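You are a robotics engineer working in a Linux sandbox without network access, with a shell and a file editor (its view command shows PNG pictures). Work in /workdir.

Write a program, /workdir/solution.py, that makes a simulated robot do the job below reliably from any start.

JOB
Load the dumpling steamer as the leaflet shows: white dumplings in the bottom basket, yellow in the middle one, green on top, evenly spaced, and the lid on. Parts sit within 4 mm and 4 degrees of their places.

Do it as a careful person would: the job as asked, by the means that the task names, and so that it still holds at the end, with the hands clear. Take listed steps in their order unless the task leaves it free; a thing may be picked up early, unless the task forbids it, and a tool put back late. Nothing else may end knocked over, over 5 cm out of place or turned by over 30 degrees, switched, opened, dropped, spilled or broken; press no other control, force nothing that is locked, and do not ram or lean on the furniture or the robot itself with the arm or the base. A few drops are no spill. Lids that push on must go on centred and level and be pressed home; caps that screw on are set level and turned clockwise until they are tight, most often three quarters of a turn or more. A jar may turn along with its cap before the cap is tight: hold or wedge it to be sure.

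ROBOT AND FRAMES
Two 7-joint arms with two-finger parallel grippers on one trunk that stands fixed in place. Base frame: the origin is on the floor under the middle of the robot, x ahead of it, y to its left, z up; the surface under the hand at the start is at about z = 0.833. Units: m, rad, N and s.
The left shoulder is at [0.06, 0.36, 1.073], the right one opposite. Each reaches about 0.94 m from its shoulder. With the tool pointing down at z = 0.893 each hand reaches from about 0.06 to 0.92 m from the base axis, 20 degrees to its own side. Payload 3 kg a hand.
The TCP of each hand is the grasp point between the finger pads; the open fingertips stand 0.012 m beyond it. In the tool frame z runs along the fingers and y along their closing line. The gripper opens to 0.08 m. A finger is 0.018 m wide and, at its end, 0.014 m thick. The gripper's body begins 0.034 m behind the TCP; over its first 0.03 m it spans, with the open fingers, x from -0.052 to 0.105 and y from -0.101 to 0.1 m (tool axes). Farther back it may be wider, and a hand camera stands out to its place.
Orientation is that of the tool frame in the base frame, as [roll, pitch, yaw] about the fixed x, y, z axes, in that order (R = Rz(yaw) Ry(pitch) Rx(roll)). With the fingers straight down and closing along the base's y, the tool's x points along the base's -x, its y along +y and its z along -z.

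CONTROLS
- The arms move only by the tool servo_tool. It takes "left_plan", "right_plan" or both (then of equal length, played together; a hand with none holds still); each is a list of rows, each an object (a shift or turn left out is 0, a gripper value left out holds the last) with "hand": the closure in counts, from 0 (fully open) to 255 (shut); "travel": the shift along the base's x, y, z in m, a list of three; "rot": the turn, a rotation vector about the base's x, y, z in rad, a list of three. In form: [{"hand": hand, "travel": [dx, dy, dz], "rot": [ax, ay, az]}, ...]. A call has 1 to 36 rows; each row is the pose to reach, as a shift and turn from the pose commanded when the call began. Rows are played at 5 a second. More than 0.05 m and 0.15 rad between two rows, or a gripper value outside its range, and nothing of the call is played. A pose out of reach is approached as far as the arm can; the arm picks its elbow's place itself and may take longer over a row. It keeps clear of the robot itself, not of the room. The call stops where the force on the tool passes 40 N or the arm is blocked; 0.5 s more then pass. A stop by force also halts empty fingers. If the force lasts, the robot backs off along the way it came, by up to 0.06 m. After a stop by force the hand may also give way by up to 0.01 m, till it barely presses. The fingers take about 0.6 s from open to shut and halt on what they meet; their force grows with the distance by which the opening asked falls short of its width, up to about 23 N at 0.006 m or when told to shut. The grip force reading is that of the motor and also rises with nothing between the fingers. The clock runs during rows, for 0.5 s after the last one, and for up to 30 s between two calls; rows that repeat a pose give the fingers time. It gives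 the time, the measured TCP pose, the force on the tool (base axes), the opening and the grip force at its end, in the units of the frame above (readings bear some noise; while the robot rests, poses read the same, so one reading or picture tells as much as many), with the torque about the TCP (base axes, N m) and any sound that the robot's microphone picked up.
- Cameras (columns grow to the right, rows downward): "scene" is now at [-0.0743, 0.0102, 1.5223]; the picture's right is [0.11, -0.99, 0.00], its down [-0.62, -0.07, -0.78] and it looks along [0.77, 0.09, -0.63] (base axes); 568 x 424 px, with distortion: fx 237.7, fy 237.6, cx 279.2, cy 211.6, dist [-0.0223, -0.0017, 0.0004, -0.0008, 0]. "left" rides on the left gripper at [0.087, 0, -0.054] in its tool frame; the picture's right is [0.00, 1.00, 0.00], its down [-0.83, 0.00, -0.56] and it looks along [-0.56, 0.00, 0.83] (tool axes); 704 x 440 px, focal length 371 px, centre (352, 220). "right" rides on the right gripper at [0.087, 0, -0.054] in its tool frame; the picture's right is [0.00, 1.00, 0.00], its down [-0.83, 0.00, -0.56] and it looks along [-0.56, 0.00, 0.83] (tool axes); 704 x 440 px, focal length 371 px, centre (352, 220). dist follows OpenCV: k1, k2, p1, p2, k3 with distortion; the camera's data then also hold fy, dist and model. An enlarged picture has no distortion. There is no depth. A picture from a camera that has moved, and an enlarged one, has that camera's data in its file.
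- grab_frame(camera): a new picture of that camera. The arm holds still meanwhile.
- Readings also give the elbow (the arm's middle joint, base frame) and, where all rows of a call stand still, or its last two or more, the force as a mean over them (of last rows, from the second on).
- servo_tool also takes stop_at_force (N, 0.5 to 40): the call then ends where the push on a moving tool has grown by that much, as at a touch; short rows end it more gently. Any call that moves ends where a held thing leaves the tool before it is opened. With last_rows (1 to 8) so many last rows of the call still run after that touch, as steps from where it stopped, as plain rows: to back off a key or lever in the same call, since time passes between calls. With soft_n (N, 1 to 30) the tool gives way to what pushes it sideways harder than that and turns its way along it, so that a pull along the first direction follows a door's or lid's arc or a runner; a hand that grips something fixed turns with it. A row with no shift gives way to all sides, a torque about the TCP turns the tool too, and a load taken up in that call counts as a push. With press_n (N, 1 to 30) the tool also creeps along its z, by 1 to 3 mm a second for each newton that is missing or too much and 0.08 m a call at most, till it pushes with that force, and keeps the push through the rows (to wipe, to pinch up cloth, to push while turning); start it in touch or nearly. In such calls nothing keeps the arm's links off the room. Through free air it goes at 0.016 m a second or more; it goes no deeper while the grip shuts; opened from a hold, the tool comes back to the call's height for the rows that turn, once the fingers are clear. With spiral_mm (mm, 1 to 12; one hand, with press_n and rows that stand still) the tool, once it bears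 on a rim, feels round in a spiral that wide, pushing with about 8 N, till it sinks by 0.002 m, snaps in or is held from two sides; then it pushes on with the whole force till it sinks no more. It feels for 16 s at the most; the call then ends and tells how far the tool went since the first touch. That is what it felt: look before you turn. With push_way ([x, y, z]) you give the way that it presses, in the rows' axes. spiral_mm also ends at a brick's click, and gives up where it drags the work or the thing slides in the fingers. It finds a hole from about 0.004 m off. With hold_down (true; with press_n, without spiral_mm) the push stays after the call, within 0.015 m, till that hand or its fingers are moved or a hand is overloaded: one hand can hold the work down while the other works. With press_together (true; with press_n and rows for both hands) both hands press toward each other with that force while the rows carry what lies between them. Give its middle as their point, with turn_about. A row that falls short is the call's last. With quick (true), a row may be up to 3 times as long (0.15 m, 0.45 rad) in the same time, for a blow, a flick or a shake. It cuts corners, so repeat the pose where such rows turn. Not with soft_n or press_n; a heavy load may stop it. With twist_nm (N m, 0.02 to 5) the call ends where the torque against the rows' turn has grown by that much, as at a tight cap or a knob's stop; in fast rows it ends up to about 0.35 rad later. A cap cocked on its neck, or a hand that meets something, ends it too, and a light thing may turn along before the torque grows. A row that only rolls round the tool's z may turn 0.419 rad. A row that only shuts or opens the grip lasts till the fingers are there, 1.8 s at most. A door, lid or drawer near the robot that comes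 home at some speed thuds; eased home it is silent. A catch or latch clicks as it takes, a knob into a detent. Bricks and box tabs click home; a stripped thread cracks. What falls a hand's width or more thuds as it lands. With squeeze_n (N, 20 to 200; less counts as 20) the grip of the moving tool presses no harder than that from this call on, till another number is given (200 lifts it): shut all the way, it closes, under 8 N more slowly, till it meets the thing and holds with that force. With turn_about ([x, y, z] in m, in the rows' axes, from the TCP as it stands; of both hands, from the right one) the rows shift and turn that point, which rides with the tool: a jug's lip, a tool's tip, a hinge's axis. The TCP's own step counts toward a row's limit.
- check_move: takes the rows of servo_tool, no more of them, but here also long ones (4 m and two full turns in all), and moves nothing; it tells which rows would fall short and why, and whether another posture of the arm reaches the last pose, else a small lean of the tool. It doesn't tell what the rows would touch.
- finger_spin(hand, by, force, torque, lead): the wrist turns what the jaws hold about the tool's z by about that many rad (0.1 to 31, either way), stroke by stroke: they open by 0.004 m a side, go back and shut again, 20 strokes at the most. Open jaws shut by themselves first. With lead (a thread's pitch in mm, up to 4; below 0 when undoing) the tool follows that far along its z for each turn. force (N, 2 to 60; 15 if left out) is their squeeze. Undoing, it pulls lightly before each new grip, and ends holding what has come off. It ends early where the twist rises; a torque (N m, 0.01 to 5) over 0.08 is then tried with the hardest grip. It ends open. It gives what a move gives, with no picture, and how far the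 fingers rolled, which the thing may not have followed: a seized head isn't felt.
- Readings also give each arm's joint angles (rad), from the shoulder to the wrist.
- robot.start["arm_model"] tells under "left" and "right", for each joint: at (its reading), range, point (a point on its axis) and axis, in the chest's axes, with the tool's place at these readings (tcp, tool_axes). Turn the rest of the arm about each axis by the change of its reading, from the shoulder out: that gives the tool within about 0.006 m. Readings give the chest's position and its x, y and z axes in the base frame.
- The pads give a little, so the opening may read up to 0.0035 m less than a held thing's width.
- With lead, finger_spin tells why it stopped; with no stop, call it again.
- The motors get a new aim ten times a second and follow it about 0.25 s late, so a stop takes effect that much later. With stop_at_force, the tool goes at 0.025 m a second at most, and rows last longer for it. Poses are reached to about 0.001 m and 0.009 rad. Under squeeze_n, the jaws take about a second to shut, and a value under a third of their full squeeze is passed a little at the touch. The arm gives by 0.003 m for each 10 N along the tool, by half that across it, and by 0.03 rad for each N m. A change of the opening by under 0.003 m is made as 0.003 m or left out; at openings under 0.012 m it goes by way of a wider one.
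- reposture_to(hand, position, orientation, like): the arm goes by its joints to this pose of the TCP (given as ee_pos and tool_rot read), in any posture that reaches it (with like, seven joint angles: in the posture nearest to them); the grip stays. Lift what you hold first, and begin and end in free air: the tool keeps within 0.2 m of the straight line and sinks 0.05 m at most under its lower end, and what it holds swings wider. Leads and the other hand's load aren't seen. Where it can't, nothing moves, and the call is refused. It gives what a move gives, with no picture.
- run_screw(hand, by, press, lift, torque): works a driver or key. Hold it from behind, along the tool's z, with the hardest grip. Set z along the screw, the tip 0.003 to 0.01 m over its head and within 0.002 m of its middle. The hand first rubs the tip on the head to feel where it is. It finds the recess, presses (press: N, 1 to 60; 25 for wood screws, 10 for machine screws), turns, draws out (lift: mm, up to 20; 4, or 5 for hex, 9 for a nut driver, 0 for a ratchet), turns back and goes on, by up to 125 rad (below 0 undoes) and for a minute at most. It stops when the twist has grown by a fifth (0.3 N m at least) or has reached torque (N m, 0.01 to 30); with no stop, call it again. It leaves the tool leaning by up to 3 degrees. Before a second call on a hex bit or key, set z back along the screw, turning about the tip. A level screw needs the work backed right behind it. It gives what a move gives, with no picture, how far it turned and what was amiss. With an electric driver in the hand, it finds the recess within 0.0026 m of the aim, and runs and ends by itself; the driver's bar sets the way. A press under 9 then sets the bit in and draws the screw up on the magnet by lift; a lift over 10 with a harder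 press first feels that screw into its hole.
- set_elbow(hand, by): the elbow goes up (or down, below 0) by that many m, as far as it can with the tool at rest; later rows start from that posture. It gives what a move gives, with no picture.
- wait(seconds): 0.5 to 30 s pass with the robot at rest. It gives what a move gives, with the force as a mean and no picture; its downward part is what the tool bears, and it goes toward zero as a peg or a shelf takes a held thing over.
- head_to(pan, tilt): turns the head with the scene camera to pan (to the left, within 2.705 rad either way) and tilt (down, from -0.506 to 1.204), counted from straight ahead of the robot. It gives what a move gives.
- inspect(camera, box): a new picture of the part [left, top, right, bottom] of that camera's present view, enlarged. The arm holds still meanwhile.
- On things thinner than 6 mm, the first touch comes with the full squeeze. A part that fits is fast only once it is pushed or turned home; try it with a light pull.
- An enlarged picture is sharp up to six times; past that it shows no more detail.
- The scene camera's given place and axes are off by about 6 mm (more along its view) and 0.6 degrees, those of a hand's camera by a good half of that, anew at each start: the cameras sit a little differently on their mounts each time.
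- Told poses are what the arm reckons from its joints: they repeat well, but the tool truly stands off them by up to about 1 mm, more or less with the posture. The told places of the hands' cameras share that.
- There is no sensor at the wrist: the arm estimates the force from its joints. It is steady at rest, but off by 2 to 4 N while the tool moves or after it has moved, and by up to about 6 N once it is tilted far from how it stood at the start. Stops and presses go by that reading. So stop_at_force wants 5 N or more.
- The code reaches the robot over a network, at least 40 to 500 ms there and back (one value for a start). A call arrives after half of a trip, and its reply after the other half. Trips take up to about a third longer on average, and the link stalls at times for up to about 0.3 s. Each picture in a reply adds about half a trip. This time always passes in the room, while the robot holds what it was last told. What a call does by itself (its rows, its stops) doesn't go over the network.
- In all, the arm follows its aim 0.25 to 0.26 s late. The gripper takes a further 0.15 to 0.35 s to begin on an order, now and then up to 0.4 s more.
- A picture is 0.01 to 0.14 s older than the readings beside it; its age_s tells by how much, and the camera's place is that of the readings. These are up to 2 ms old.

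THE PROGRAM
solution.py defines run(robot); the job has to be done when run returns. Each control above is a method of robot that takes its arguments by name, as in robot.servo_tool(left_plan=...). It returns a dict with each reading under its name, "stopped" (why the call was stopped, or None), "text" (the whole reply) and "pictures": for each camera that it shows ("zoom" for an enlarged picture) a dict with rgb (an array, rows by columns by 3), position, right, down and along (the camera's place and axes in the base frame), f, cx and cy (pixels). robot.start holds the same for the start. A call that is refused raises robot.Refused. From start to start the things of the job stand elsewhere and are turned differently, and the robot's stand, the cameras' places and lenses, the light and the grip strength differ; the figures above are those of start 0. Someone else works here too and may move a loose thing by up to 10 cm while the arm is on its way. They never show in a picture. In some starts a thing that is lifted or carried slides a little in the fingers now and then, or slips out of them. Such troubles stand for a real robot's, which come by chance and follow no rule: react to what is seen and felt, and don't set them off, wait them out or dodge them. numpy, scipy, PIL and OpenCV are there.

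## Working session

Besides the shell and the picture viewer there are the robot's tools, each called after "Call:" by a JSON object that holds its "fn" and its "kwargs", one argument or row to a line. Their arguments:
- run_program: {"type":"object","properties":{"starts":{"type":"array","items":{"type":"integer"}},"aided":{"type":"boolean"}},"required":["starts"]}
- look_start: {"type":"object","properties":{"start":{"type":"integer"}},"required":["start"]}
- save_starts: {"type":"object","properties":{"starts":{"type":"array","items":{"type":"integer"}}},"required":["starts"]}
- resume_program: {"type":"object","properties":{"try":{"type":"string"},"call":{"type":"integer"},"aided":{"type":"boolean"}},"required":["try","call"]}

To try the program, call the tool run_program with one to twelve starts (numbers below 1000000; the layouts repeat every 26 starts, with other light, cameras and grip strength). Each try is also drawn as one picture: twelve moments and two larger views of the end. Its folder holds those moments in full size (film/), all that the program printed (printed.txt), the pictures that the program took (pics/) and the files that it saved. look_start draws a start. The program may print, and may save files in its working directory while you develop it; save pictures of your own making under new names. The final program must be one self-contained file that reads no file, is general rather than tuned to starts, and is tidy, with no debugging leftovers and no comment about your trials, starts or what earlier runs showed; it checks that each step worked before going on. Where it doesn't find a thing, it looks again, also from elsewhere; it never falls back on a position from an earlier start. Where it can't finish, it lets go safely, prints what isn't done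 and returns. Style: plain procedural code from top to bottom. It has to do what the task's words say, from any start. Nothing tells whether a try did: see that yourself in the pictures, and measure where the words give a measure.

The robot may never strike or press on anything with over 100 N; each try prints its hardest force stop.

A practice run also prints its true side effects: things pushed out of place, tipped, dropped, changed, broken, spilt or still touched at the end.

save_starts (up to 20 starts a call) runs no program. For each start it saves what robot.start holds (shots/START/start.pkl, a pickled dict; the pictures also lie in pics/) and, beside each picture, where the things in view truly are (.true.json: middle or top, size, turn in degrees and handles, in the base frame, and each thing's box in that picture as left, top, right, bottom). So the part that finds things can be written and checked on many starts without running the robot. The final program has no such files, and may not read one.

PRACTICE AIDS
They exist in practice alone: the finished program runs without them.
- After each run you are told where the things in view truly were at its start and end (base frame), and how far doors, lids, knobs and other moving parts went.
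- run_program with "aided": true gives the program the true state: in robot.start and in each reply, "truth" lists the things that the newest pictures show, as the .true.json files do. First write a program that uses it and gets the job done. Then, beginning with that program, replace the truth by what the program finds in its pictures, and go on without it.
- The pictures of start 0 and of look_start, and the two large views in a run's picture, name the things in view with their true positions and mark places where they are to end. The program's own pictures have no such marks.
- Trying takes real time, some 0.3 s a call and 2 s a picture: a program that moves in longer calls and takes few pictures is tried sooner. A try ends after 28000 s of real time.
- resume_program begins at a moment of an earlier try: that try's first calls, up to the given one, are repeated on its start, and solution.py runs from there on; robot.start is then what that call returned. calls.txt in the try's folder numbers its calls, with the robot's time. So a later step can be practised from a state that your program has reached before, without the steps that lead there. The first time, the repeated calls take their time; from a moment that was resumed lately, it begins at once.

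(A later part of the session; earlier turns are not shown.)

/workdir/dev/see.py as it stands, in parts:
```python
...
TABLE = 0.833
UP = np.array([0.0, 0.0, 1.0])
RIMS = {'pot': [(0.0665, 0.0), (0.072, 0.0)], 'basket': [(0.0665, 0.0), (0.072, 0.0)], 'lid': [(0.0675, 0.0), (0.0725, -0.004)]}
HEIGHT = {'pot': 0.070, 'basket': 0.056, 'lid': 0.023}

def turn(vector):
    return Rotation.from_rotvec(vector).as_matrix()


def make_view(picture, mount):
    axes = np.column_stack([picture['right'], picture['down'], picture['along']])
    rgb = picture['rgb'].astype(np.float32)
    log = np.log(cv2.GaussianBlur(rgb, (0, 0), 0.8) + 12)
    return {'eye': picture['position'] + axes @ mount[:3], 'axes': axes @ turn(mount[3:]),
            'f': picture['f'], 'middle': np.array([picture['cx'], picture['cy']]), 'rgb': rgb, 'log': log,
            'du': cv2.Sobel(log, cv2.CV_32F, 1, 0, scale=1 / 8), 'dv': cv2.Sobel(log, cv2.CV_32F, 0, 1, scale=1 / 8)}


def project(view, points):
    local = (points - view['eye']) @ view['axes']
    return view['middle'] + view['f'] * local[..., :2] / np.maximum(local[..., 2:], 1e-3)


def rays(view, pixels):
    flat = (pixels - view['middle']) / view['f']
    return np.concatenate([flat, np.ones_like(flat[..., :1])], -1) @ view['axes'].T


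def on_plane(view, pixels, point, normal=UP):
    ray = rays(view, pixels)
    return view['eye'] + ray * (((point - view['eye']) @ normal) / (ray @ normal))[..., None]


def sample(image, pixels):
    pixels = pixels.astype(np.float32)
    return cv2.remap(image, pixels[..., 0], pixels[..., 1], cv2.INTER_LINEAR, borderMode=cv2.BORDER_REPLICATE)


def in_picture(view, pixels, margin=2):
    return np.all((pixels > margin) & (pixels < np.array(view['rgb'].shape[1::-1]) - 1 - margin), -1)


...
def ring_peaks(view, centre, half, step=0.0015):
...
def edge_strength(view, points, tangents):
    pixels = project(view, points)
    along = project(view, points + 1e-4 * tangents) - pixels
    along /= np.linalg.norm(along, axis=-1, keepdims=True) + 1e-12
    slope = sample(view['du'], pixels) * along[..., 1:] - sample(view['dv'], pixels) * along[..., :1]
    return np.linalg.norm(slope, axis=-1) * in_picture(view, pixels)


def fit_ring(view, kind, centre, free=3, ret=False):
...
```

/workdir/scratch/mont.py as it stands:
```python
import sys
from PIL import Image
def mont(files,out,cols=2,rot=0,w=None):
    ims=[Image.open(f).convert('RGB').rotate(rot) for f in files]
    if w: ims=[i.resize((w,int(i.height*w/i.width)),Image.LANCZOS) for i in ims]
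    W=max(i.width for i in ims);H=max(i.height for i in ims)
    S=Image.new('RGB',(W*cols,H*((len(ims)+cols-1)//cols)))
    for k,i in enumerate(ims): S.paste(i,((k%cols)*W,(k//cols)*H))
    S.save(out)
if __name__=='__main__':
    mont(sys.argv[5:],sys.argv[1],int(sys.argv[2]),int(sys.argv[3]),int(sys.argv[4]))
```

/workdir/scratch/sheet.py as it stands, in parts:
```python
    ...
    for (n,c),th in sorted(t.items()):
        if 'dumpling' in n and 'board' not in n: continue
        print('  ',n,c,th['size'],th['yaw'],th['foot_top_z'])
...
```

```bash
cd /workdir; cat > dev/t2.py <<'EOF'
import sys,pickle,time,numpy as np
sys.path.insert(0,'dev')
from see import *
np.set_printoptions(precision=2,suppress=True,linewidth=200)
def kind_of(t):
    for k in HEIGHT:
        if k in t['name']: return k
def calib(pics,kinds=('pot','basket'),verbose=False):
    mount=np.zeros(6)
    for it in range(3):
        obs=[];ids={}
        for p in pics:
            v=make_view(p,mount)
            for t in p['truth']:
                k=kind_of(t)
                if k not in kinds: continue
                c=np.r_[t['centre'][:2],TABLE+HEIGHT[k]]
                pk,sc=ring_peaks(v,c,0.012)
                if not len(pk): continue
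                f=fit_ring(v,k,pk[0])
                if f and f['support']>0.6:
                    j=ids.setdefault(tuple(c),len(ids)); obs.append((j,c,f,v))
        A=[];b=[]
        for j,c,f,v in obs:
            d=f['centre']-v['eye']; dist=np.linalg.norm(d)
            row=np.zeros((3,6+2*len(ids)))
            row[:,:3]=v['axes']; row[:,3:6]=np.cross(v['axes'].T,d).T
            row[0,6+2*j]=-1; row[1,7+2*j]=-1
            w=1/(0.0004+0.004*dist**2/0.25)
            A.append(row*w); b.append((np.array([0,0,c[2]])-f['centre'])*w)
        pr=np.r_[[1/0.003]*3,[1/0.006]*3]
        A.append(np.eye(6,6+2*len(ids))*pr[:,None]); b.append(-mount*pr)
        A=np.vstack(A);b=np.concatenate(b)
        x=np.linalg.lstsq(A,b,rcond=None)[0]
        mount=mount+x[:6]
    if verbose:
        print('  mount mm',mount[:3]*1e3,'deg',np.degrees(mount[3:]),'n',len(obs), 'sd',np.sqrt(np.diag(np.linalg.inv(A.T@A)))[:3]*1e3)
        e=np.array([f['centre']-c for j,c,f,v in obs])*1e3
        r=np.array([f['centre']-np.r_[x[6+2*j:8+2*j],c[2]] for j,c,f,v in obs])*1e3
        print('  vs truth mean',e.mean(0),'sd',e.std(0),' self sd',r.std(0),'max',abs(r).max(0))
        for k in kinds:
            m=[f['kind']==k for j,c,f,v in obs]
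            if any(m): print('    ',k,sum(m),'res mean',r[m].mean(0))
    return mount
if __name__=='__main__':
    M={}
    for s in (1,4,7,14,21,24):
        P=[pickle.load(open(f'runs/013_start{s}/v{k:02d}.pkl','rb')) for k in range(14)]
        print(s)
        M[s,'left']=calib(P[:7],verbose=True)
        M[s,'right']=calib(P[7:],('pot','basket','lid'),verbose=True)
    pickle.dump(M,open('dev/mounts.pkl','wb'))
EOF
python3 dev/t2.py
```

```text
1
  mount mm [1.31 2.08 9.46] deg [-0.04 -0.   -0.03] n 14 sd [1.11 1.2  0.56]
  vs truth mean [0.85 0.56 0.15] sd [0.34 0.47 0.39]  self sd [0.28 0.31 0.39] max [0.6  1.02 0.87]
     pot 4 res mean [ 0.07 -0.21 -0.06]
     basket 10 res mean [ 0.05 -0.05  0.24]
  mount mm [ 0.   -1.05 -4.19] deg [0.   0.05 0.03] n 3 sd [2.42 2.34 1.17]
  vs truth mean [-0.41  0.04 -1.37] sd [1.39 0.25 0.7 ]  self sd [1.53 0.08 0.7 ] max [3.18 0.17 2.18]
     pot 1 res mean [ 0.   -0.01 -2.18]
     lid 2 res mean [ 1.53  0.08 -0.96]
4
  mount mm [-3.03  1.19  2.65] deg [-0.17 -0.01 -0.03] n 14 sd [1.16 1.25 0.59]
  vs truth mean [ 0.29 -2.24 -0.16] sd [0.25 0.66 0.36]  self sd [0.23 0.45 0.36] max [0.41 0.85 1.06]
     pot 4 res mean [-0.09 -0.08 -0.16]
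     basket 10 res mean [ 0.   -0.15 -0.16]
  mount mm [-0.42  1.33 -0.14] deg [-0.17 -0.07 -0.03] n 6 sd [1.59 1.56 0.94]
  vs truth mean [ 1.27 -0.52 -0.36] sd [0.69 0.64 0.87]  self sd [0.46 0.47 0.87] max [1.09 0.88 1.58]
     pot 2 res mean [-0.09 -0.01 -0.81]
     lid 4 res mean [ 0.25 -0.23 -0.14]
7
  mount mm [-0.98  2.   10.37] deg [-0.06 -0.09 -0.  ] n 14 sd [1.11 1.21 0.56]
  vs truth mean [2.09 1.66 0.2 ] sd [0.51 0.49 0.73]  self sd [0.39 0.44 0.73] max [0.95 0.98 1.46]
     pot 4 res mean [ 0.16 -0.2  -0.54]
     basket 10 res mean [-0.08 -0.14  0.49]
  mount mm [ 0.9  -1.92 -2.05] deg [-0.03  0.04  0.02] n 6 sd [1.64 1.6  0.98]
  vs truth mean [ 0.64  1.6  -1.06] sd [1.77 0.6  1.4 ]  self sd [1.57 0.57 1.4 ] max [3.7  1.2  3.18]
     pot 2 res mean [-0.41  0.14 -1.92]
     lid 4 res mean [ 1.29 -0.13 -0.63]
14
  mount mm [ 1.34 -0.34  0.62] deg [-0.04  0.06  0.09] n 15 sd [1.12 1.24 0.57]
  vs truth mean [ 1.5  -0.8  -0.18] sd [0.54 0.63 0.8 ]  self sd [0.44 0.51 0.8 ] max [1.07 1.27 2.48]
     pot 4 res mean [ 0.23  0.13 -1.22]
     basket 11 res mean [-0.14  0.19  0.2 ]
  mount mm [-1.16  2.57 -0.34] deg [-0.21 -0.12 -0.01] n 4 sd [2.16 2.1  1.04]
  vs truth mean [ 1.04  0.37 -0.48] sd [0.83 0.92 0.57]  self sd [0.15 0.95 0.57] max [0.26 2.06 1.21]
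     pot 2 res mean [ 0.1   0.79 -0.66]
     lid 2 res mean [ 0.12  0.28 -0.3 ]
21
  mount mm [-1.17  3.77  1.19] deg [-0.24 -0.02 -0.07] n 15 sd [1.12 1.24 0.57]
  vs truth mean [ 1.41 -1.7  -0.26] sd [0.5  0.41 0.94]  self sd [0.4  0.31 0.94] max [0.87 0.62 2.33]
     pot 4 res mean [ 0.03 -0.05 -0.61]
     basket 11 res mean [ 0.01 -0.05 -0.14]
  mount mm [-1.34 -0.2  -2.64] deg [-0.   -0.17  0.01] n 4 sd [2.16 2.1  1.05]
  vs truth mean [-0.1   0.61  0.4 ] sd [0.47 1.22 0.81]  self sd [0.44 1.19 0.81] max [0.96 2.5  1.5 ]
     pot 2 res mean [-0.37  0.58  0.34]
     lid 2 res mean [-0.09  1.21  0.45]
24
  mount mm [ 3.13 -0.99 -4.79] deg [ 0.09 -0.    0.02] n 16 sd [1.06 1.14 0.52]
  vs truth mean [-1.03  0.63 -0.12] sd [0.58 0.46 0.56]  self sd [0.53 0.33 0.56] max [1.81 0.62 1.78]
     pot 4 res mean [ 0.37 -0.15 -0.69]
     basket 12 res mean [0.07 0.02 0.07]
  mount mm [0.45 1.64 4.7 ] deg [-0.1   0.03  0.01] n 4 sd [2.13 2.08 1.01]
  vs truth mean [ 0.86 -1.03 -0.95] sd [1.3  0.82 1.  ]  self sd [1.15 0.63 1.  ] max [2.63 1.32 2.08]
     pot 2 res mean [ 0.17 -0.05 -1.16]
     lid 2 res mean [ 1.19 -0.55 -0.74]
```

```bash
cd /workdir; cat > dev/t3.py <<'EOF'
import sys,pickle,time,numpy as np
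sys.path.insert(0,'dev')
from see import *
from t2 import kind_of
from scipy.sparse import lil_matrix
np.set_printoptions(precision=2,suppress=True,linewidth=200)
M=pickle.load(open('dev/mounts.pkl','rb'))
obs=[];ids={};mid={}
ang=np.linspace(0,2*np.pi,60,endpoint=False); out=np.column_stack([np.cos(ang),np.sin(ang),0*ang]); tan=np.cross(UP,out)[:,None]
for s in (1,4,7,14,21,24):
  for n in range(14):
    p=pickle.load(open(f'runs/013_start{s}/v{n:02d}.pkl','rb')); h=p['hand']
    v=make_view(p,M[s,h])
    for t in p['truth']:
        k=kind_of(t)
        if not k: continue
        c=np.r_[t['centre'][:2],TABLE+HEIGHT[k]]
        if np.linalg.norm(c-v['eye'])>0.36: continue
        pk,sc=ring_peaks(v,c,0.012)
        if not len(pk): continue
        f=fit_ring(v,k,pk[0])
        if not f or f['support']<0.4 or abs(f['centre'][2]-c[2])>0.005: continue
        for e,(r,dz) in enumerate(RIMS[k]):
            sh=np.arange(-0.002,0.002,0.00005)
            E=f['centre']+dz*UP+out[:,None]*(r+sh)[:,None]
            pw=edge_strength(v,E,tan); b=pw.argmax(1); rows=np.flatnonzero((b>0)&(b<len(sh)-1)&(pw.max(1)>0.04))
            obs.append((mid.setdefault((s,h),len(mid)),ids.setdefault((s,h,tuple(c)),len(ids)),k,e,project(v,E[rows,b[rows]]),{q:p[q] for q in p if q not in('rgb','truth')}))
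K=list(HEIGHT)
dims0=np.array([[[r,TABLE+HEIGHT[k]+dz] for r,dz in RIMS[k]] for k in K])
x0=np.r_[dims0.ravel(),0,np.ravel([M[k] for k in mid]),np.ravel([k[2][:2] for k in ids])]
nm=13+6*len(mid)
def res(x,usef=0):
    dims=x[:12].reshape(3,2,2); R=[]
    for m,j,k,e,px,p in obs:
        mt=x[13+6*m:19+6*m]; axes=np.column_stack([p['right'],p['down'],p['along']])
        v={'eye':p['position']+axes@mt[:3],'axes':axes@turn(mt[3:]),'f':p['f']*(1+x[12]),'middle':np.array([p['cx'],p['cy']])}
        r,z=dims[K.index(k),e]; c=np.r_[x[nm+2*j:nm+2*j+2],z]
        R.append(np.linalg.norm(on_plane(v,px,c)-c,axis=1)-r)
    R.append(np.ravel(x[13:nm].reshape(-1,6)*np.r_[1/0.003,1/0.003,1/0.006,[1/0.006]*3])*0.0003)
    R.append((dims[1,:,1]-0.889)*3); R.append([x[12]*0.01])
    return np.concatenate(R)
fit=least_squares(res,x0,loss='soft_l1',f_scale=0.0003,x_scale=0.001,max_nfev=25)
x=fit.x
print('dims (r,h) mm'); print((x[:12].reshape(3,2,2)-[0,TABLE])*1e3,'f',x[12], 'med',np.median(abs(fit.fun))*1e3)
for k,m in mid.items():
    M[k]=x[13+6*m:19+6*m]
    e=np.array([x[nm+2*j:nm+2*j+2]-q[2][:2] for q,j in ids.items() if q[:2]==k])*1e3
    print(k,M[k][:3]*1e3,np.degrees(M[k][3:]),'vs truth',e.mean(0),e.std(0))
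pickle.dump(M,open('dev/mounts2.pkl','wb'))
EOF
time python3 dev/t3.py; python3 - <<'EOF'
import sys; sys.path.insert(0,'/workdir/scratch')
from mont import mont
mont([f'/workdir/scratch/d13/{s}_f_{h}_{n}.png' for s,h in ((1,'left'),(24,'left'),(7,'right')) for n in 'ba'],'/workdir/scratch/m.png',2,180,500)
EOF
```

```text
dims (r,h) mm
[[[66.23 69.64]
  [71.94 69.89]]

 [[66.32 55.99]
  [72.47 55.52]]

 [[66.54 25.44]
  [72.   22.42]]] f 0.0030187600152437343 med 0.27126949371437253
(1, 'left') [1.94 3.33 9.11] [ 0.18 -0.15 -0.02] vs truth [1.09 0.57] [0.24 0.44]
(1, 'right') [ 1.11 -0.01 -5.8 ] [ 0.11 -0.    0.19] vs truth [-1.98 -0.07] [0.45 0.96]
(4, 'left') [-3.3   0.68  2.48] [-0.26  0.03 -0.03] vs truth [ 0.28 -2.04] [0.11 0.4 ]
(4, 'right') [-1.02  3.47 -1.01] [-0.09 -0.14 -0.26] vs truth [0.34 0.01] [0.99 0.27]
(7, 'left') [-0.04  3.23  9.91] [ 0.16 -0.35  0.1 ] vs truth [2.46 1.6 ] [0.34 0.39]
(7, 'right') [ 2.7  -1.47 -2.73] [-0.09 -0.17  0.67] vs truth [-0.35  0.71] [0.59 0.77]
(14, 'left') [ 1.86 -0.12  0.08] [ 0.03 -0.01  0.16] vs truth [ 1.57 -0.83] [0.09 0.33]
(14, 'right') [-4.52  4.93 -1.21] [-0.08  0.23 -0.44] vs truth [0.36 0.94] [0.61 0.5 ]
(21, 'left') [-0.94  4.15  0.79] [-0.16  0.01 -0.27] vs truth [ 1.24 -1.19] [0.45 0.22]
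(21, 'right') [-4.37  0.79 -3.86] [ 0.23  0.99 -1.69] vs truth [-2.53 -0.6 ] [3.76 3.33]
(24, 'left') [ 3.84 -1.27 -5.24] [ 0.06 -0.14  0.04] vs truth [-1.17  0.68] [0.17 0.26]
(24, 'right') [0.29 2.65 4.65] [-0.09  0.13 -0.02] vs truth [-0.4  -0.57] [0.06 0.68]
real	0m26.551s
user	0m30.627s
sys	0m0.160s
```

View /workdir/scratch/m.png

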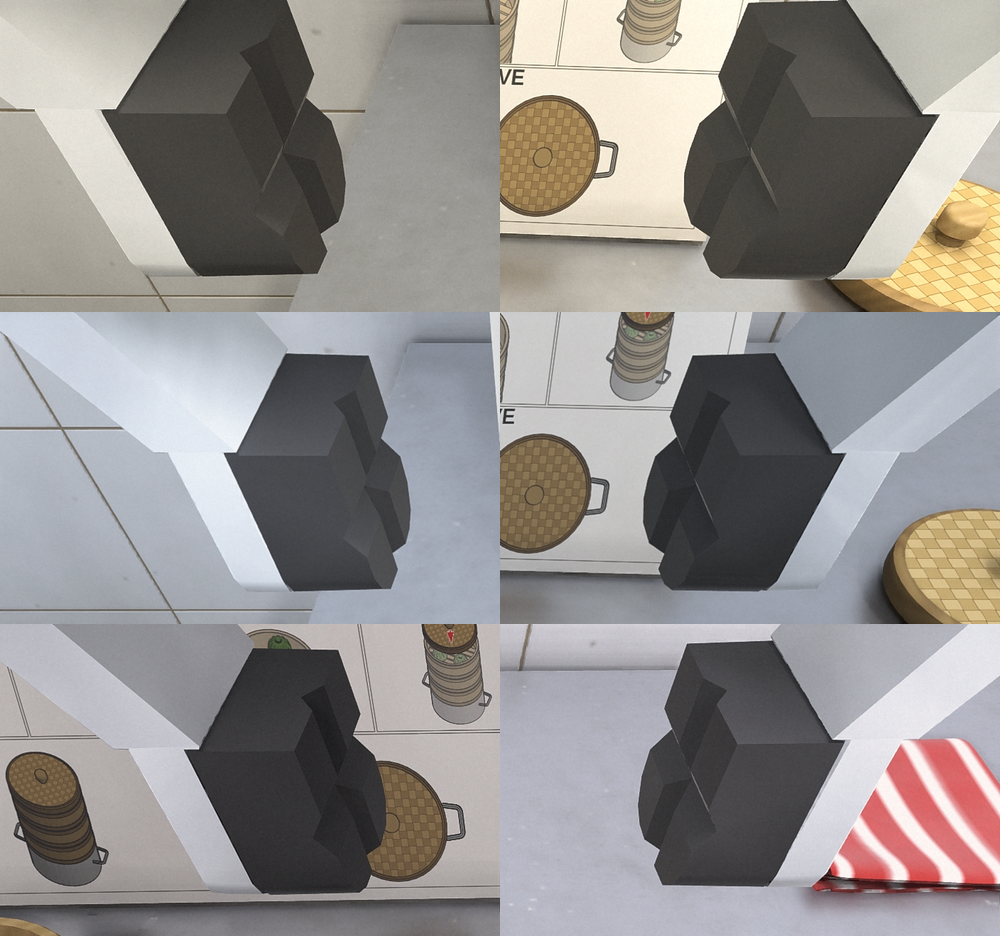

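```bash
cd /workdir; sed -i "s/^RIMS = .*/RIMS = {'pot': [(0.0662, 0.0), (0.072, 0.0)], 'basket': [(0.0663, 0.0), (0.0724, -0.0004)], 'lid': [(0.0665, 0.0), (0.072, -0.003)]}/; s/'lid': 0.023}/'lid': 0.0254}/" dev/see.py; python3 dev/t2.py | grep -v "    "; cat > dev/t4.py <<'EOF'
import sys,pickle,time,numpy as np
sys.path.insert(0,'dev')
from see import *
from scipy import ndimage as ni
np.set_printoptions(precision=2,suppress=True,linewidth=200)
for name in ('mounts','mounts2'):
  M=pickle.load(open(f'dev/{name}.pkl','rb'))
  for h in ('left','right'):
    out=[]
    for s in (1,4,7,14,21,24):
        row=[]
        for n in 'ab':
            p=pickle.load(open(f'runs/013_start{s}/f_{h}_{n}.pkl','rb'))
            full=pickle.load(open(f"runs/013_start{s}/v{0 if h=='left' else 7:02d}.pkl",'rb'))
            g=p['rgb'].max(-1).astype(float); g=ni.gaussian_filter(g,1.5)
            m=ni.binary_opening(g<0.5*(np.percentile(g,10)+np.percentile(g,55)),iterations=12)
            L,k=ni.label(m); i=np.argmax(ni.sum(m,L,range(1,k+1)))+1
            cy,cx=ni.center_of_mass(L==i)
            v=make_view(p,np.zeros(6)); ray=rays(v,np.array([cx,cy]))
            vf=make_view(full,np.zeros(6)); px=project(vf,v['eye']+ray)
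            vf=make_view(full,M[s,h]); P,R=full['pose']
            nrm=R@np.array([-0.85,0,0.53])
            q=on_plane(vf,px,P,nrm); row+=list(R.T@(q-P)*1e3)
        out.append(row)
    out=np.array(out); print(name,h); print(out); print('sd',out.std(0))
EOF
python3 dev/t4.py
```

```text
1
  mount mm [1.39 2.13 9.75] deg [-0.02 -0.01 -0.04] n 14 sd [1.11 1.2  0.56]
  vs truth mean [0.84 0.63 0.07] sd [0.45 0.43 0.4 ]  self sd [0.42 0.31 0.4 ] max [1.09 0.98 0.9 ]
  mount mm [ 0.19 -0.14 -4.41] deg [-0.05  0.04  0.01] n 4 sd [2.17 2.12 1.06]
  vs truth mean [-2.31  0.44  0.29] sd [1.7  0.99 1.49]  self sd [0.84 0.91 1.49] max [1.85 1.7  2.88]
4
  mount mm [-2.97  1.19  2.93] deg [-0.16 -0.02 -0.03] n 14 sd [1.16 1.25 0.59]
  vs truth mean [ 0.33 -2.19 -0.24] sd [0.33 0.59 0.57]  self sd [0.27 0.41 0.57] max [0.59 0.85 1.79]
  mount mm [-0.57  2.92  0.15] deg [-0.13 -0.07 -0.03] n 6 sd [1.57 1.55 0.92]
  vs truth mean [-0.37 -0.6   0.51] sd [1.22 0.69 0.84]  self sd [0.74 0.57 0.84] max [1.46 1.01 1.68]
7
  mount mm [-0.96  2.05 10.7 ] deg [-0.04 -0.09 -0.  ] n 14 sd [1.1  1.2  0.56]
  vs truth mean [2.07 1.75 0.12] sd [0.33 0.4  0.49]  self sd [0.3  0.38 0.49] max [0.5  0.67 0.91]
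  mount mm [ 0.62 -0.36 -1.9 ] deg [-0.01  0.07  0.03] n 6 sd [1.63 1.59 0.97]
  vs truth mean [-1.18  1.75 -0.06] sd [0.55 0.57 0.7 ]  self sd [0.32 0.51 0.7 ] max [0.71 0.9  1.17]
14
  mount mm [ 1.4  -0.35  0.89] deg [-0.03  0.05  0.09] n 15 sd [1.11 1.24 0.57]
  vs truth mean [ 1.51 -0.75 -0.24] sd [0.36 0.63 0.63]  self sd [0.32 0.54 0.63] max [0.8  1.23 2.02]
  mount mm [-1.36  3.02 -0.23] deg [-0.21 -0.13 -0.02] n 4 sd [2.15 2.09 1.03]
  vs truth mean [-0.46  0.29  0.34] sd [1.94 0.94 0.81]  self sd [2.16 0.91 0.81] max [4.86 1.95 1.55]
21
  mount mm [-1.09  3.76  1.49] deg [-0.22 -0.02 -0.08] n 15 sd [1.12 1.24 0.57]
  vs truth mean [ 1.34 -1.64 -0.32] sd [0.47 0.34 0.99]  self sd [0.43 0.31 0.99] max [0.93 0.61 1.97]
  mount mm [-1.27  0.15 -2.6 ] deg [ 0.   -0.18  0.01] n 4 sd [2.15 2.09 1.04]
  vs truth mean [-1.53  0.25  1.13] sd [2.03 0.98 1.53]  self sd [2.01 0.97 1.53] max [4.68 2.04 3.14]
24
  mount mm [ 3.19 -1.03 -4.51] deg [ 0.1  -0.01  0.02] n 16 sd [1.06 1.13 0.51]
  vs truth mean [-1.05  0.66 -0.17] sd [0.55 0.37 0.5 ]  self sd [0.52 0.26 0.5 ] max [1.39 0.41 1.23]
  vs truth mean [-0.85 -0.73  0.48] sd [0.95 0.55 0.28]  self sd [0.64 0.55 0.28] max [1.55 0.94 1.02]
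mounts left
[[  1.2  -43.97   1.92   0.89  45.66   1.43]
 [  0.85 -45.56   1.36   0.81  43.59   1.3 ]
 [  0.76 -43.46   1.23   0.69  46.1    1.11]
 [  0.29 -45.46   0.47   0.27  43.71   0.43]
 [  0.24 -44.71   0.38   0.25  43.69   0.4 ]
 [  1.2  -44.23   1.93   1.2   45.79   1.92]]
sd [0.38 0.76 0.62 0.34 1.1  0.54]
mounts right
[[  0.46 -44.83   0.74   0.56  45.16   0.9 ]
 [  1.2  -44.4    1.93   0.88  44.76   1.41]
 [  0.5  -44.2    0.8    0.66  44.82   1.05]
 [  1.7  -42.82   2.73   1.47  46.31   2.36]
 [  0.65 -43.29   1.05   0.62  47.24   1.  ]
 [  0.94 -44.33   1.51   0.96  45.22   1.54]]
sd [0.44 0.69 0.7  0.31 0.9  0.5 ]
mounts2 left
[[  0.63 -43.73   1.02   0.36  46.01   0.58]
 [  0.92 -46.06   1.48   0.87  43.66   1.39]
 [  0.19 -43.22   0.31   0.13  46.58   0.21]
 [  0.08 -45.49   0.13   0.02  44.26   0.03]
 [ -0.1  -44.57  -0.16   0.05  44.27   0.07]
 [  1.12 -44.2    1.8    1.14  46.46   1.83]]
sd [0.45 0.98 0.72 0.43 1.17 0.69]
mounts2 right
[[  0.32 -44.66   0.52   0.3   46.37   0.48]
 [  0.65 -45.15   1.04   0.52  44.76   0.84]
 [  0.99 -43.7    1.58   0.74  46.37   1.18]
 [  0.58 -45.04   0.93   0.57  44.26   0.92]
 [ -0.12 -43.08  -0.2    0.79  48.45   1.26]
 [  0.9  -44.11   1.44   0.91  45.63   1.46]]
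sd [0.37 0.74 0.6  0.2  1.35 0.32]
```

```bash
cd /workdir; cat >> dev/see.py <<'EOF'


PAD = np.array([0.009, 0.0505, -0.0045])


def find_mount(picture, position, rotation, opening, pad=PAD):
    view = make_view(picture, np.zeros(6))
    run = np.linspace(0.0015, 0.013, 14)[:, None]
    seam = np.array([pad + run * [0, 0, 1], pad - run * [1, 0, 0]]) + [0, opening / 2 - 0.04, 0]
    seam = position + np.concatenate([seam, seam * [1, -1, 1]]) @ rotation.T
    local = (seam - view['eye']) @ view['axes']
    ends = project(view, seam[:, -1]) - project(view, seam[:, 0])
    across = ends[:, ::-1] * [1, -1] / np.linalg.norm(ends, axis=1, keepdims=True)
    across *= np.sign(across[:, :1]) * np.sign(local[:, :1, 0])
    across = np.repeat(across, len(run), 0)
    local = local.reshape(-1, 3)

    def contrast(mounts, blur):
        moved = (local - mounts[:, None, :3]) @ turn(mounts[:, 3:] * UP)
        pixels = view['middle'] + view['f'] * moved[..., :2] / moved[..., 2:]
        grey = cv2.GaussianBlur(view['log'].mean(-1), (0, 0), blur)
        step = sample(grey, pixels + blur * across) - sample(grey, pixels - blur * across)
        return np.sqrt(step.clip(0).reshape(len(mounts), 4, -1).mean(-1)).mean(-1)
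    mount = np.zeros(6)
    for spacing, count, blur in ((0.0012, 14, 3.0), (0.0004, 5, 1.5), (0.0001, 5, 1.0)):
        ticks = np.arange(-count, count + 1) * spacing
        rolls = [0] if count > 5 else np.arange(-3, 4) * spacing * 8
        trials = mount + np.stack(np.meshgrid(ticks, ticks, ticks, [0], [0], rolls), -1).reshape(-1, 6)
        score = contrast(trials, blur)
        mount = trials[score.argmax()]
    return mount, score.max(), seam
EOF
cat > dev/t5.py <<'EOF'
import sys,pickle,time,numpy as np
sys.path.insert(0,'dev')
from see import *
from PIL import Image
np.set_printoptions(precision=2,suppress=True,linewidth=200)
M=pickle.load(open('dev/mounts.pkl','rb'));M2=pickle.load(open('dev/mounts2.pkl','rb'))
pad=PAD.copy()
for it in range(3):
  D=[];ims=[]
  for h in ('left','right'):
    for s in (1,4,7,14,21,24):
        p=pickle.load(open(f"runs/013_start{s}/v{0 if h=='left' else 7:02d}.pkl",'rb'))
        t0=time.time(); m,q,seam=find_mount(p,*p['pose'],p['opening'],pad)
        ref=M[s,h] if h=='right' else (M[s,h]+M2[s,h])/2
        near=np.array([0,0.042,0.093]); d=m[:3]+np.cross(m[3:],near)-ref[:3]-np.cross(ref[3:],near)
        D.append(d)
        if it==2:
            print(s,h,m[:3]*1e3,np.degrees(m[5]).round(2),'%.2f'%q,'diff',d*1e3,'%.2fs'%(time.time()-t0))
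            im=cv2.resize(p['rgb'],None,fx=3,fy=3,interpolation=cv2.INTER_CUBIC)
            for u in project(make_view(p,m),seam.reshape(-1,3)): cv2.circle(im,tuple(np.round((u+0.5)*3-0.5).astype(int)),1,(255,0,0),-1)
            ims.append(np.hstack([im[930:,240:720],im[930:,1400:1880]]))
  d=np.mean(D,0); print('pad',pad*1e3,'mean diff',d*1e3,'sd',np.std(D,0)*1e3)
  dn=np.array([[0,1,0],[-0.83,0,-0.56],[-0.56,0,0.83]])
  if it<2: pad=pad-d[1]*dn[1]-d[2]*dn[2]
Image.fromarray(np.vstack(ims[:2]+ims[6:7])).save('scratch/m.png')
EOF
python3 dev/t5.py
```

```text
pad [ 9.  50.5 -4.5] mean diff [-0.46 -1.32 -1.39] sd [0.94 0.83 0.61]
pad [ 7.13 50.5  -4.08] mean diff [-0.46  0.02  0.01] sd [0.94 0.86 0.61]
1 left [0.5 2.3 9.6] -0.09 0.75 diff [-0.99 -0.31  0.11] 0.12s
4 left [-2.1  1.4  2.5] -0.09 0.73 diff [ 1.08  0.12 -0.05] 0.12s
7 left [-2.5  1.6 11.1] -0.14 0.70 diff [-1.51 -0.94  0.75] 0.13s
14 left [ 2.5 -1.4  0.8] 0.14 0.72 diff [ 0.83 -1.17  0.32] 0.12s
21 left [-0.7  3.3  0.6] -0.23 0.77 diff [ 0.37 -0.96 -0.41] 0.12s
24 left [ 2.7 -0.3 -4.6] 0.14 0.74 diff [-0.77  0.98  0.22] 0.12s
1 right [ 0.3 -0.3 -4. ] 0.14 0.67 diff [-0.04 -0.23  0.45] 0.13s
4 right [-1.2  3.6 -0.6] -0.5 0.73 diff [-0.16  0.46 -0.65] 0.13s
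7 right [ 0.8 -0.8 -2.3] 0.32 0.71 diff [-0.16 -0.46 -0.39] 0.12s
14 right [-3.7  5.2 -1.7] -0.46 0.71 diff [-1.81  1.85 -1.31] 0.12s
21 right [-3.7  0.3 -1.5] -0.23 0.68 diff [-1.97  0.15  1.1 ] 0.14s
24 right [-0.1  3.2  4.6] 0.09 0.71 diff [-0.4   0.39 -0.21] 0.12s
pad [ 7.15 50.5  -4.08] mean diff [-0.46 -0.01 -0.01] sd [0.94 0.83 0.62]
```

View /workdir/scratch/m.png

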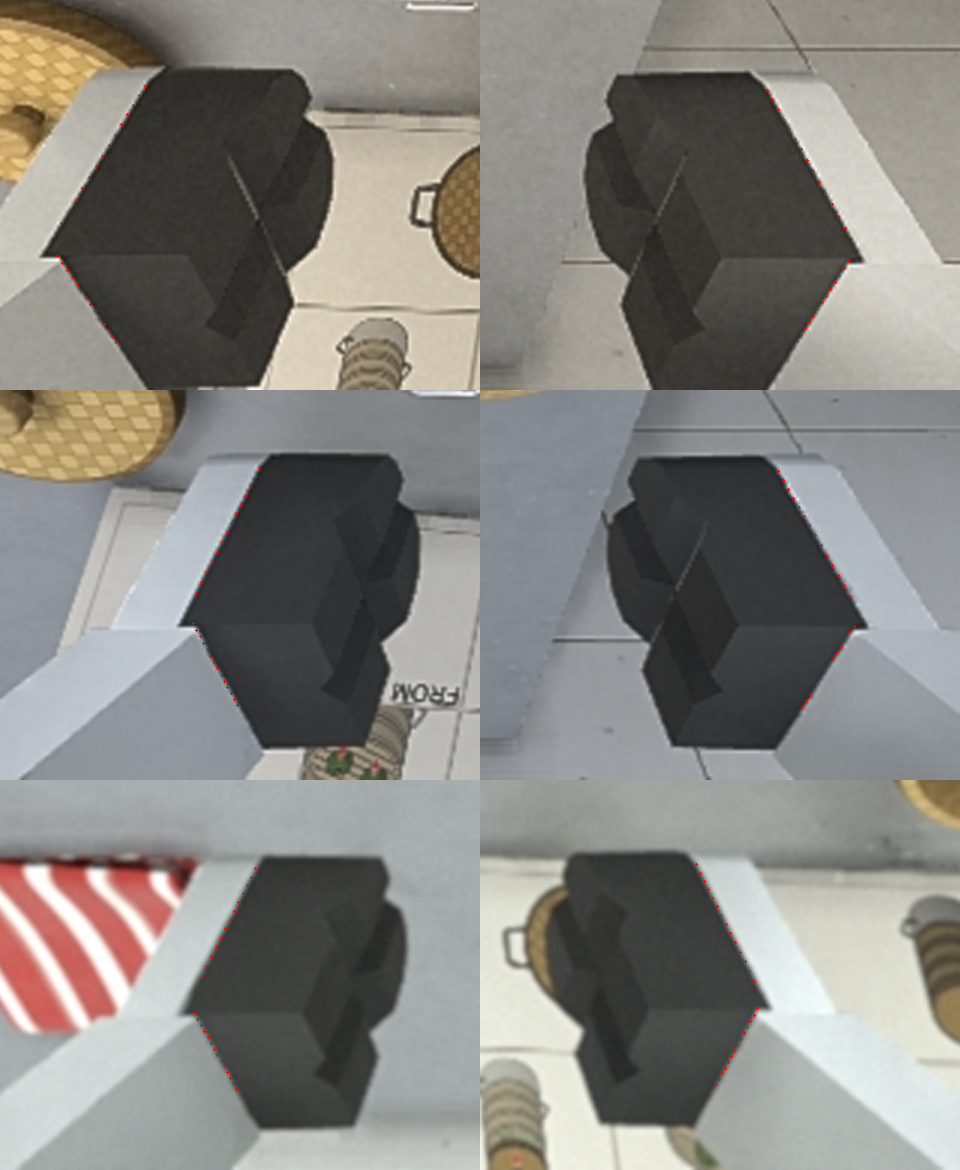

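```bash
cd /workdir; sed -i "s/^PAD = .*/PAD = np.array([0.0072, 0.0505, -0.0041])/; s/np.array(\[picture\['cx'\], picture\['cy'\]\])/np.array([picture['cx'], picture['cy']]) - 0.5/" dev/see.py; cat > dev/data.py <<'EOF'
import pickle,json,glob,numpy as np
from scipy.spatial.transform import Rotation as Rot
def start_pics(s):
    st=pickle.load(open(f'/workdir/shots/{s}/start.pkl','rb')); out=[]
    for h in ('left','right'):
        p=dict(st['pictures'][h]); p['hand']=h; p['opening']=st[h+'_opening']
        p['pose']=(np.array(st[h+'_ee_pos']),Rot.from_euler('xyz',st[h+'_tool_rot']).as_matrix())
        T={}
        for f in glob.glob(f'/workdir/shots/{s}/pics/*.true.json'):
            j=json.load(open(f)); j=j if isinstance(j,list) else j.get('things',j)
            for t in j:
                c=t.get('centre',t.get('middle')); t['centre']=c; T[tuple(c)]=t
        p['truth']=list(T.values()); p['id']=f'S{s}{h[0]}'; out.append(p)
    return out
def run13(s):
    P=[pickle.load(open(f'/workdir/runs/013_start{s}/v{k:02d}.pkl','rb')) for k in range(16)]
    T={tuple(t['centre']):t for p in P[:14] for t in p['truth']}
    for k,p in enumerate(P):
        p['id']=f'R{s}v{k}'
        if k<14: p['truth']=list(T.values())
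    return P
EOF
cat > dev/t6.py <<'EOF'
import sys,pickle,time,numpy as np
sys.path.insert(0,'dev')
from see import *
from data import *
import matplotlib; matplotlib.use('Agg'); import matplotlib.pyplot as plt
np.set_printoptions(precision=2,suppress=True,linewidth=200)
print(start_pics(0)[0]['truth'][0])
Ms=[];V=[]
for s in range(26):
    for p in start_pics(s):
        m,q,_=find_mount(p,*p['pose'],p['opening']); Ms.append(np.r_[m[:3]*1e3,np.degrees(m[5]),q]); V.append((p,m))
Ms=np.array(Ms); print('mean',Ms.mean(0),'sd',Ms.std(0),'min',Ms.min(0),'max',Ms.max(0))
for s in (1,4,7,14,21,24):
    P=run13(s); mm={p['hand']:find_mount(p,*p['pose'],0.08)[0] for p in (P[0],P[7])}
    V+=[(p,mm[p['hand']]) for p in P[:14]]
pickle.dump(V,open('dev/views.pkl','wb'))
fig,ax=plt.subplots(1,2,figsize=(14,7))
col={'white':'k','yellow':'orange','green':'g','lid':'brown','basket':'r','steel':'b','board':'c'}
pts={k:[] for k in col}
rng=np.random.default_rng(0)
for p,m in V:
    v=make_view(p,m); L=v['log']
    rgb=v['rgb']; neutral=(rgb.max(-1)<245)&(rgb.min(-1)>70)&(np.ptp(L,axis=-1)<0.3)
    ref=np.median(L[neutral],0)
    def add(k,P):
        px=project(v,np.array(P)); ok=in_picture(v,px)&(px[:,1]<300)
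        if ok.any(): pts[k].append(sample(L,px[ok][None])[0]-ref)
    for t in p['truth']:
        c=np.array(t['centre'])
        if 'dumpling' in t['name'] and 'board' not in t['name']: add(t['name'].split()[0],c+rng.uniform(-0.008,0.008,(4,3)))
        elif 'lid' in t['name']: add('lid',c+rng.uniform(-0.04,0.04,(8,3))*[1,1,0])
        elif 'basket' in t['name']: add('basket',c+[0,0,0.028]+rng.uniform(-0.045,0.045,(6,3))*[1,1,0])
    add('steel',np.array([0.59,0.1,0.833])+rng.uniform(-1,1,(6,3))*[0.02,0.1,0])
for k,q in pts.items():
    if not q: continue
    q=np.vstack(q); ax[0].plot(q[:,0]-q[:,1],q[:,1]-q[:,2],'.',ms=2,color=col[k]); ax[1].plot(q.mean(1),q[:,0]-q[:,2],'.',ms=2,color=col[k])
ax[0].set_xlabel('R-G');ax[0].set_ylabel('G-B');ax[1].set_xlabel('L');ax[1].set_ylabel('R-B');ax[0].grid();ax[1].grid()
plt.tight_layout();plt.savefig('scratch/m.png',dpi=90)
EOF
python3 dev/t6.py
```

```text
Traceback (most recent call last):
  File "/workdir/dev/t6.py", line 5, in <module>
    import matplotlib; matplotlib.use('Agg'); import matplotlib.pyplot as plt
    ^^^^^^^^^^^^^^^^^
ModuleNotFoundError: No module named 'matplotlib'
```

View /workdir/scratch/m.png

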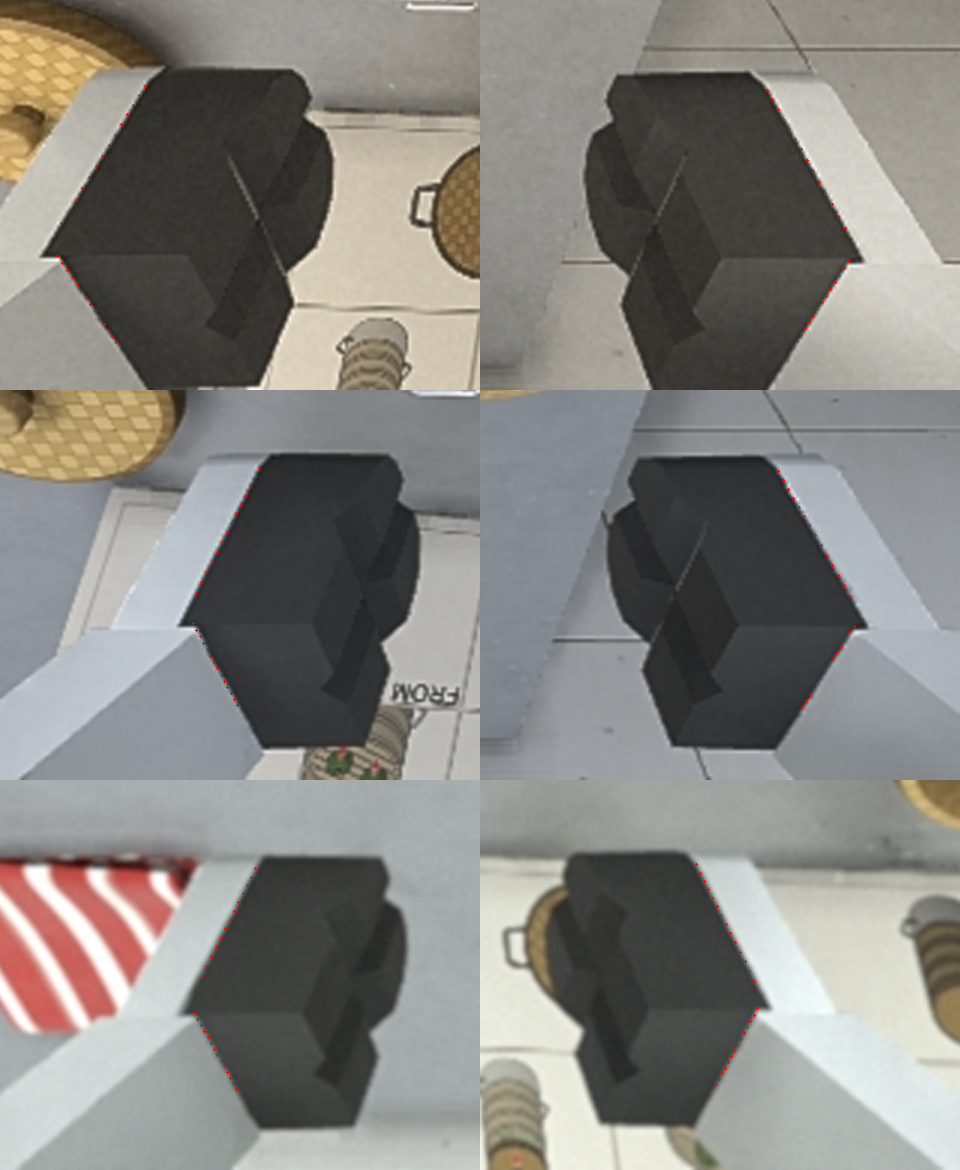

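```bash
cd /workdir; cat > dev/plot.py <<'EOF'
import cv2,numpy as np
def scatter(sets,xr,yr,size=(700,600),step=(0.2,0.2),r=1):
    W,H=size; im=np.full((H,W,3),255,np.uint8)
    X=lambda x:int((x-xr[0])/(xr[1]-xr[0])*W); Y=lambda y:int(H-(y-yr[0])/(yr[1]-yr[0])*H)
    for x in np.arange(np.ceil(xr[0]/step[0])*step[0],xr[1],step[0]): cv2.line(im,(X(x),0),(X(x),H),(220,)*3); cv2.putText(im,'%.3g'%round(x,6),(X(x)+2,H-4),0,0.4,(0,0,0))
    for y in np.arange(np.ceil(yr[0]/step[1])*step[1],yr[1],step[1]): cv2.line(im,(0,Y(y)),(W,Y(y)),(220,)*3); cv2.putText(im,'%.3g'%round(y,6),(2,Y(y)-2),0,0.4,(0,0,0))
    for xs,ys,c in sets:
        for x,y in zip(xs,ys):
            if np.isfinite(x) and np.isfinite(y): cv2.circle(im,(X(x),Y(y)),r,c,-1)
    return im
EOF
python3 - <<'EOF'
s=open('/workdir/dev/t6.py').read()
s=s.replace("import matplotlib; matplotlib.use('Agg'); import matplotlib.pyplot as plt","from plot import scatter\nfrom PIL import Image")
s=s.replace("fig,ax=plt.subplots(1,2,figsize=(14,7))\n","")
s=s.replace("col={'white':'k','yellow':'orange','green':'g','lid':'brown','basket':'r','steel':'b','board':'c'}","col={'steel':(0,0,255),'white':(0,0,0),'yellow':(255,170,0),'green':(0,160,0),'lid':(200,0,200),'basket':(255,0,0)}")
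s=s[:s.index('for k,q in pts.items()')]+'''Q={k:np.vstack(q) for k,q in pts.items()}
Image.fromarray(np.hstack([scatter([(q[:,0]-q[:,1],q[:,1]-q[:,2],col[k]) for k,q in Q.items()],(-0.6,0.6),(-0.2,1.4)),scatter([(q.mean(1),q[:,0]-q[:,2],col[k]) for k,q in Q.items()],(-1.5,1),(-0.2,1.8))])).save('scratch/m.png')
'''
open('/workdir/dev/t6.py','w').write(s)
EOF
python3 dev/t6.py
```

```text
{'name': 'bamboo basket', 'centre': [0.665, 0.23, 0.861], 'size': [0.144, 0.144, 0.056], 'yaw': -90.0, 'tilt': 0, 'foot_top_z': [0.833, 0.889], 'box': [331, 130, 481, 273]}
mean [-0.51  0.77 -0.33 -0.03  0.72] sd [2.43 2.15 4.57 0.25 0.02] min [-6.8  -3.9  -9.7  -0.5   0.68] max [ 3.9   5.   10.4   0.6   0.76]
```

View /workdir/scratch/m.png

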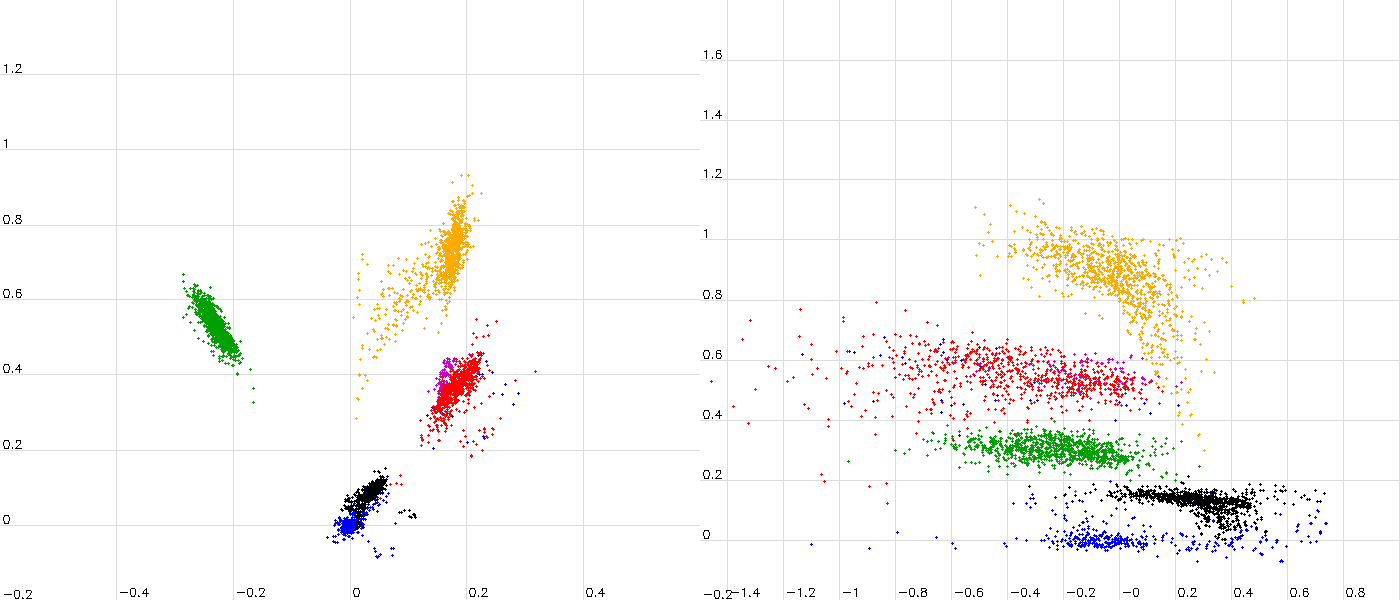

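```bash
cd /workdir; ls runs/005_start0/*.png runs/006_start0/*.png | tr '\n' ' '; python3 - <<'EOF'
import sys; sys.path.insert(0,'/workdir/scratch')
from mont import mont
mont(['runs/005_start0/dump_a.png','runs/005_start0/dump_b.png','runs/005_start0/dump_c.png','runs/006_start0/d_hover.png','runs/006_start0/d_at.png','runs/006_start0/d_held.png'],'/workdir/scratch/m.png',2,180,704)
EOF
```

```text
runs/005_start0/basket_a.png runs/005_start0/basket_b.png runs/005_start0/dump_a.png runs/005_start0/dump_b.png runs/005_start0/dump_c.png runs/005_start0/film.png runs/005_start0/leaf.png runs/005_start0/lid_b.png runs/005_start0/panel1.png runs/005_start0/panel10.png runs/005_start0/panel2.png runs/005_start0/panel3.png runs/005_start0/panel4.png runs/005_start0/panel5.png runs/005_start0/panel6.png runs/005_start0/panel7.png runs/005_start0/panel8.png runs/005_start0/panel9.png runs/005_start0/pot_a.png runs/005_start0/pot_b.png runs/006_start0/b_done.png runs/006_start0/b_grip.png runs/006_start0/b_held.png runs/006_start0/b_hover.png runs/006_start0/b_over.png runs/006_start0/b_over2.png runs/006_start0/b_scene.png runs/006_start0/b_set.png runs/006_start0/b_side.png runs/006_start0/b_side_z.png runs/006_start0/d_after.png runs/006_start0/d_at.png runs/006_start0/d_hard.png runs/006_start0/d_held.png runs/006_start0/d_hover.png runs/006_start0/film.png runs/006_start0/r_scene.png runs/006_start0/sc.png 
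```

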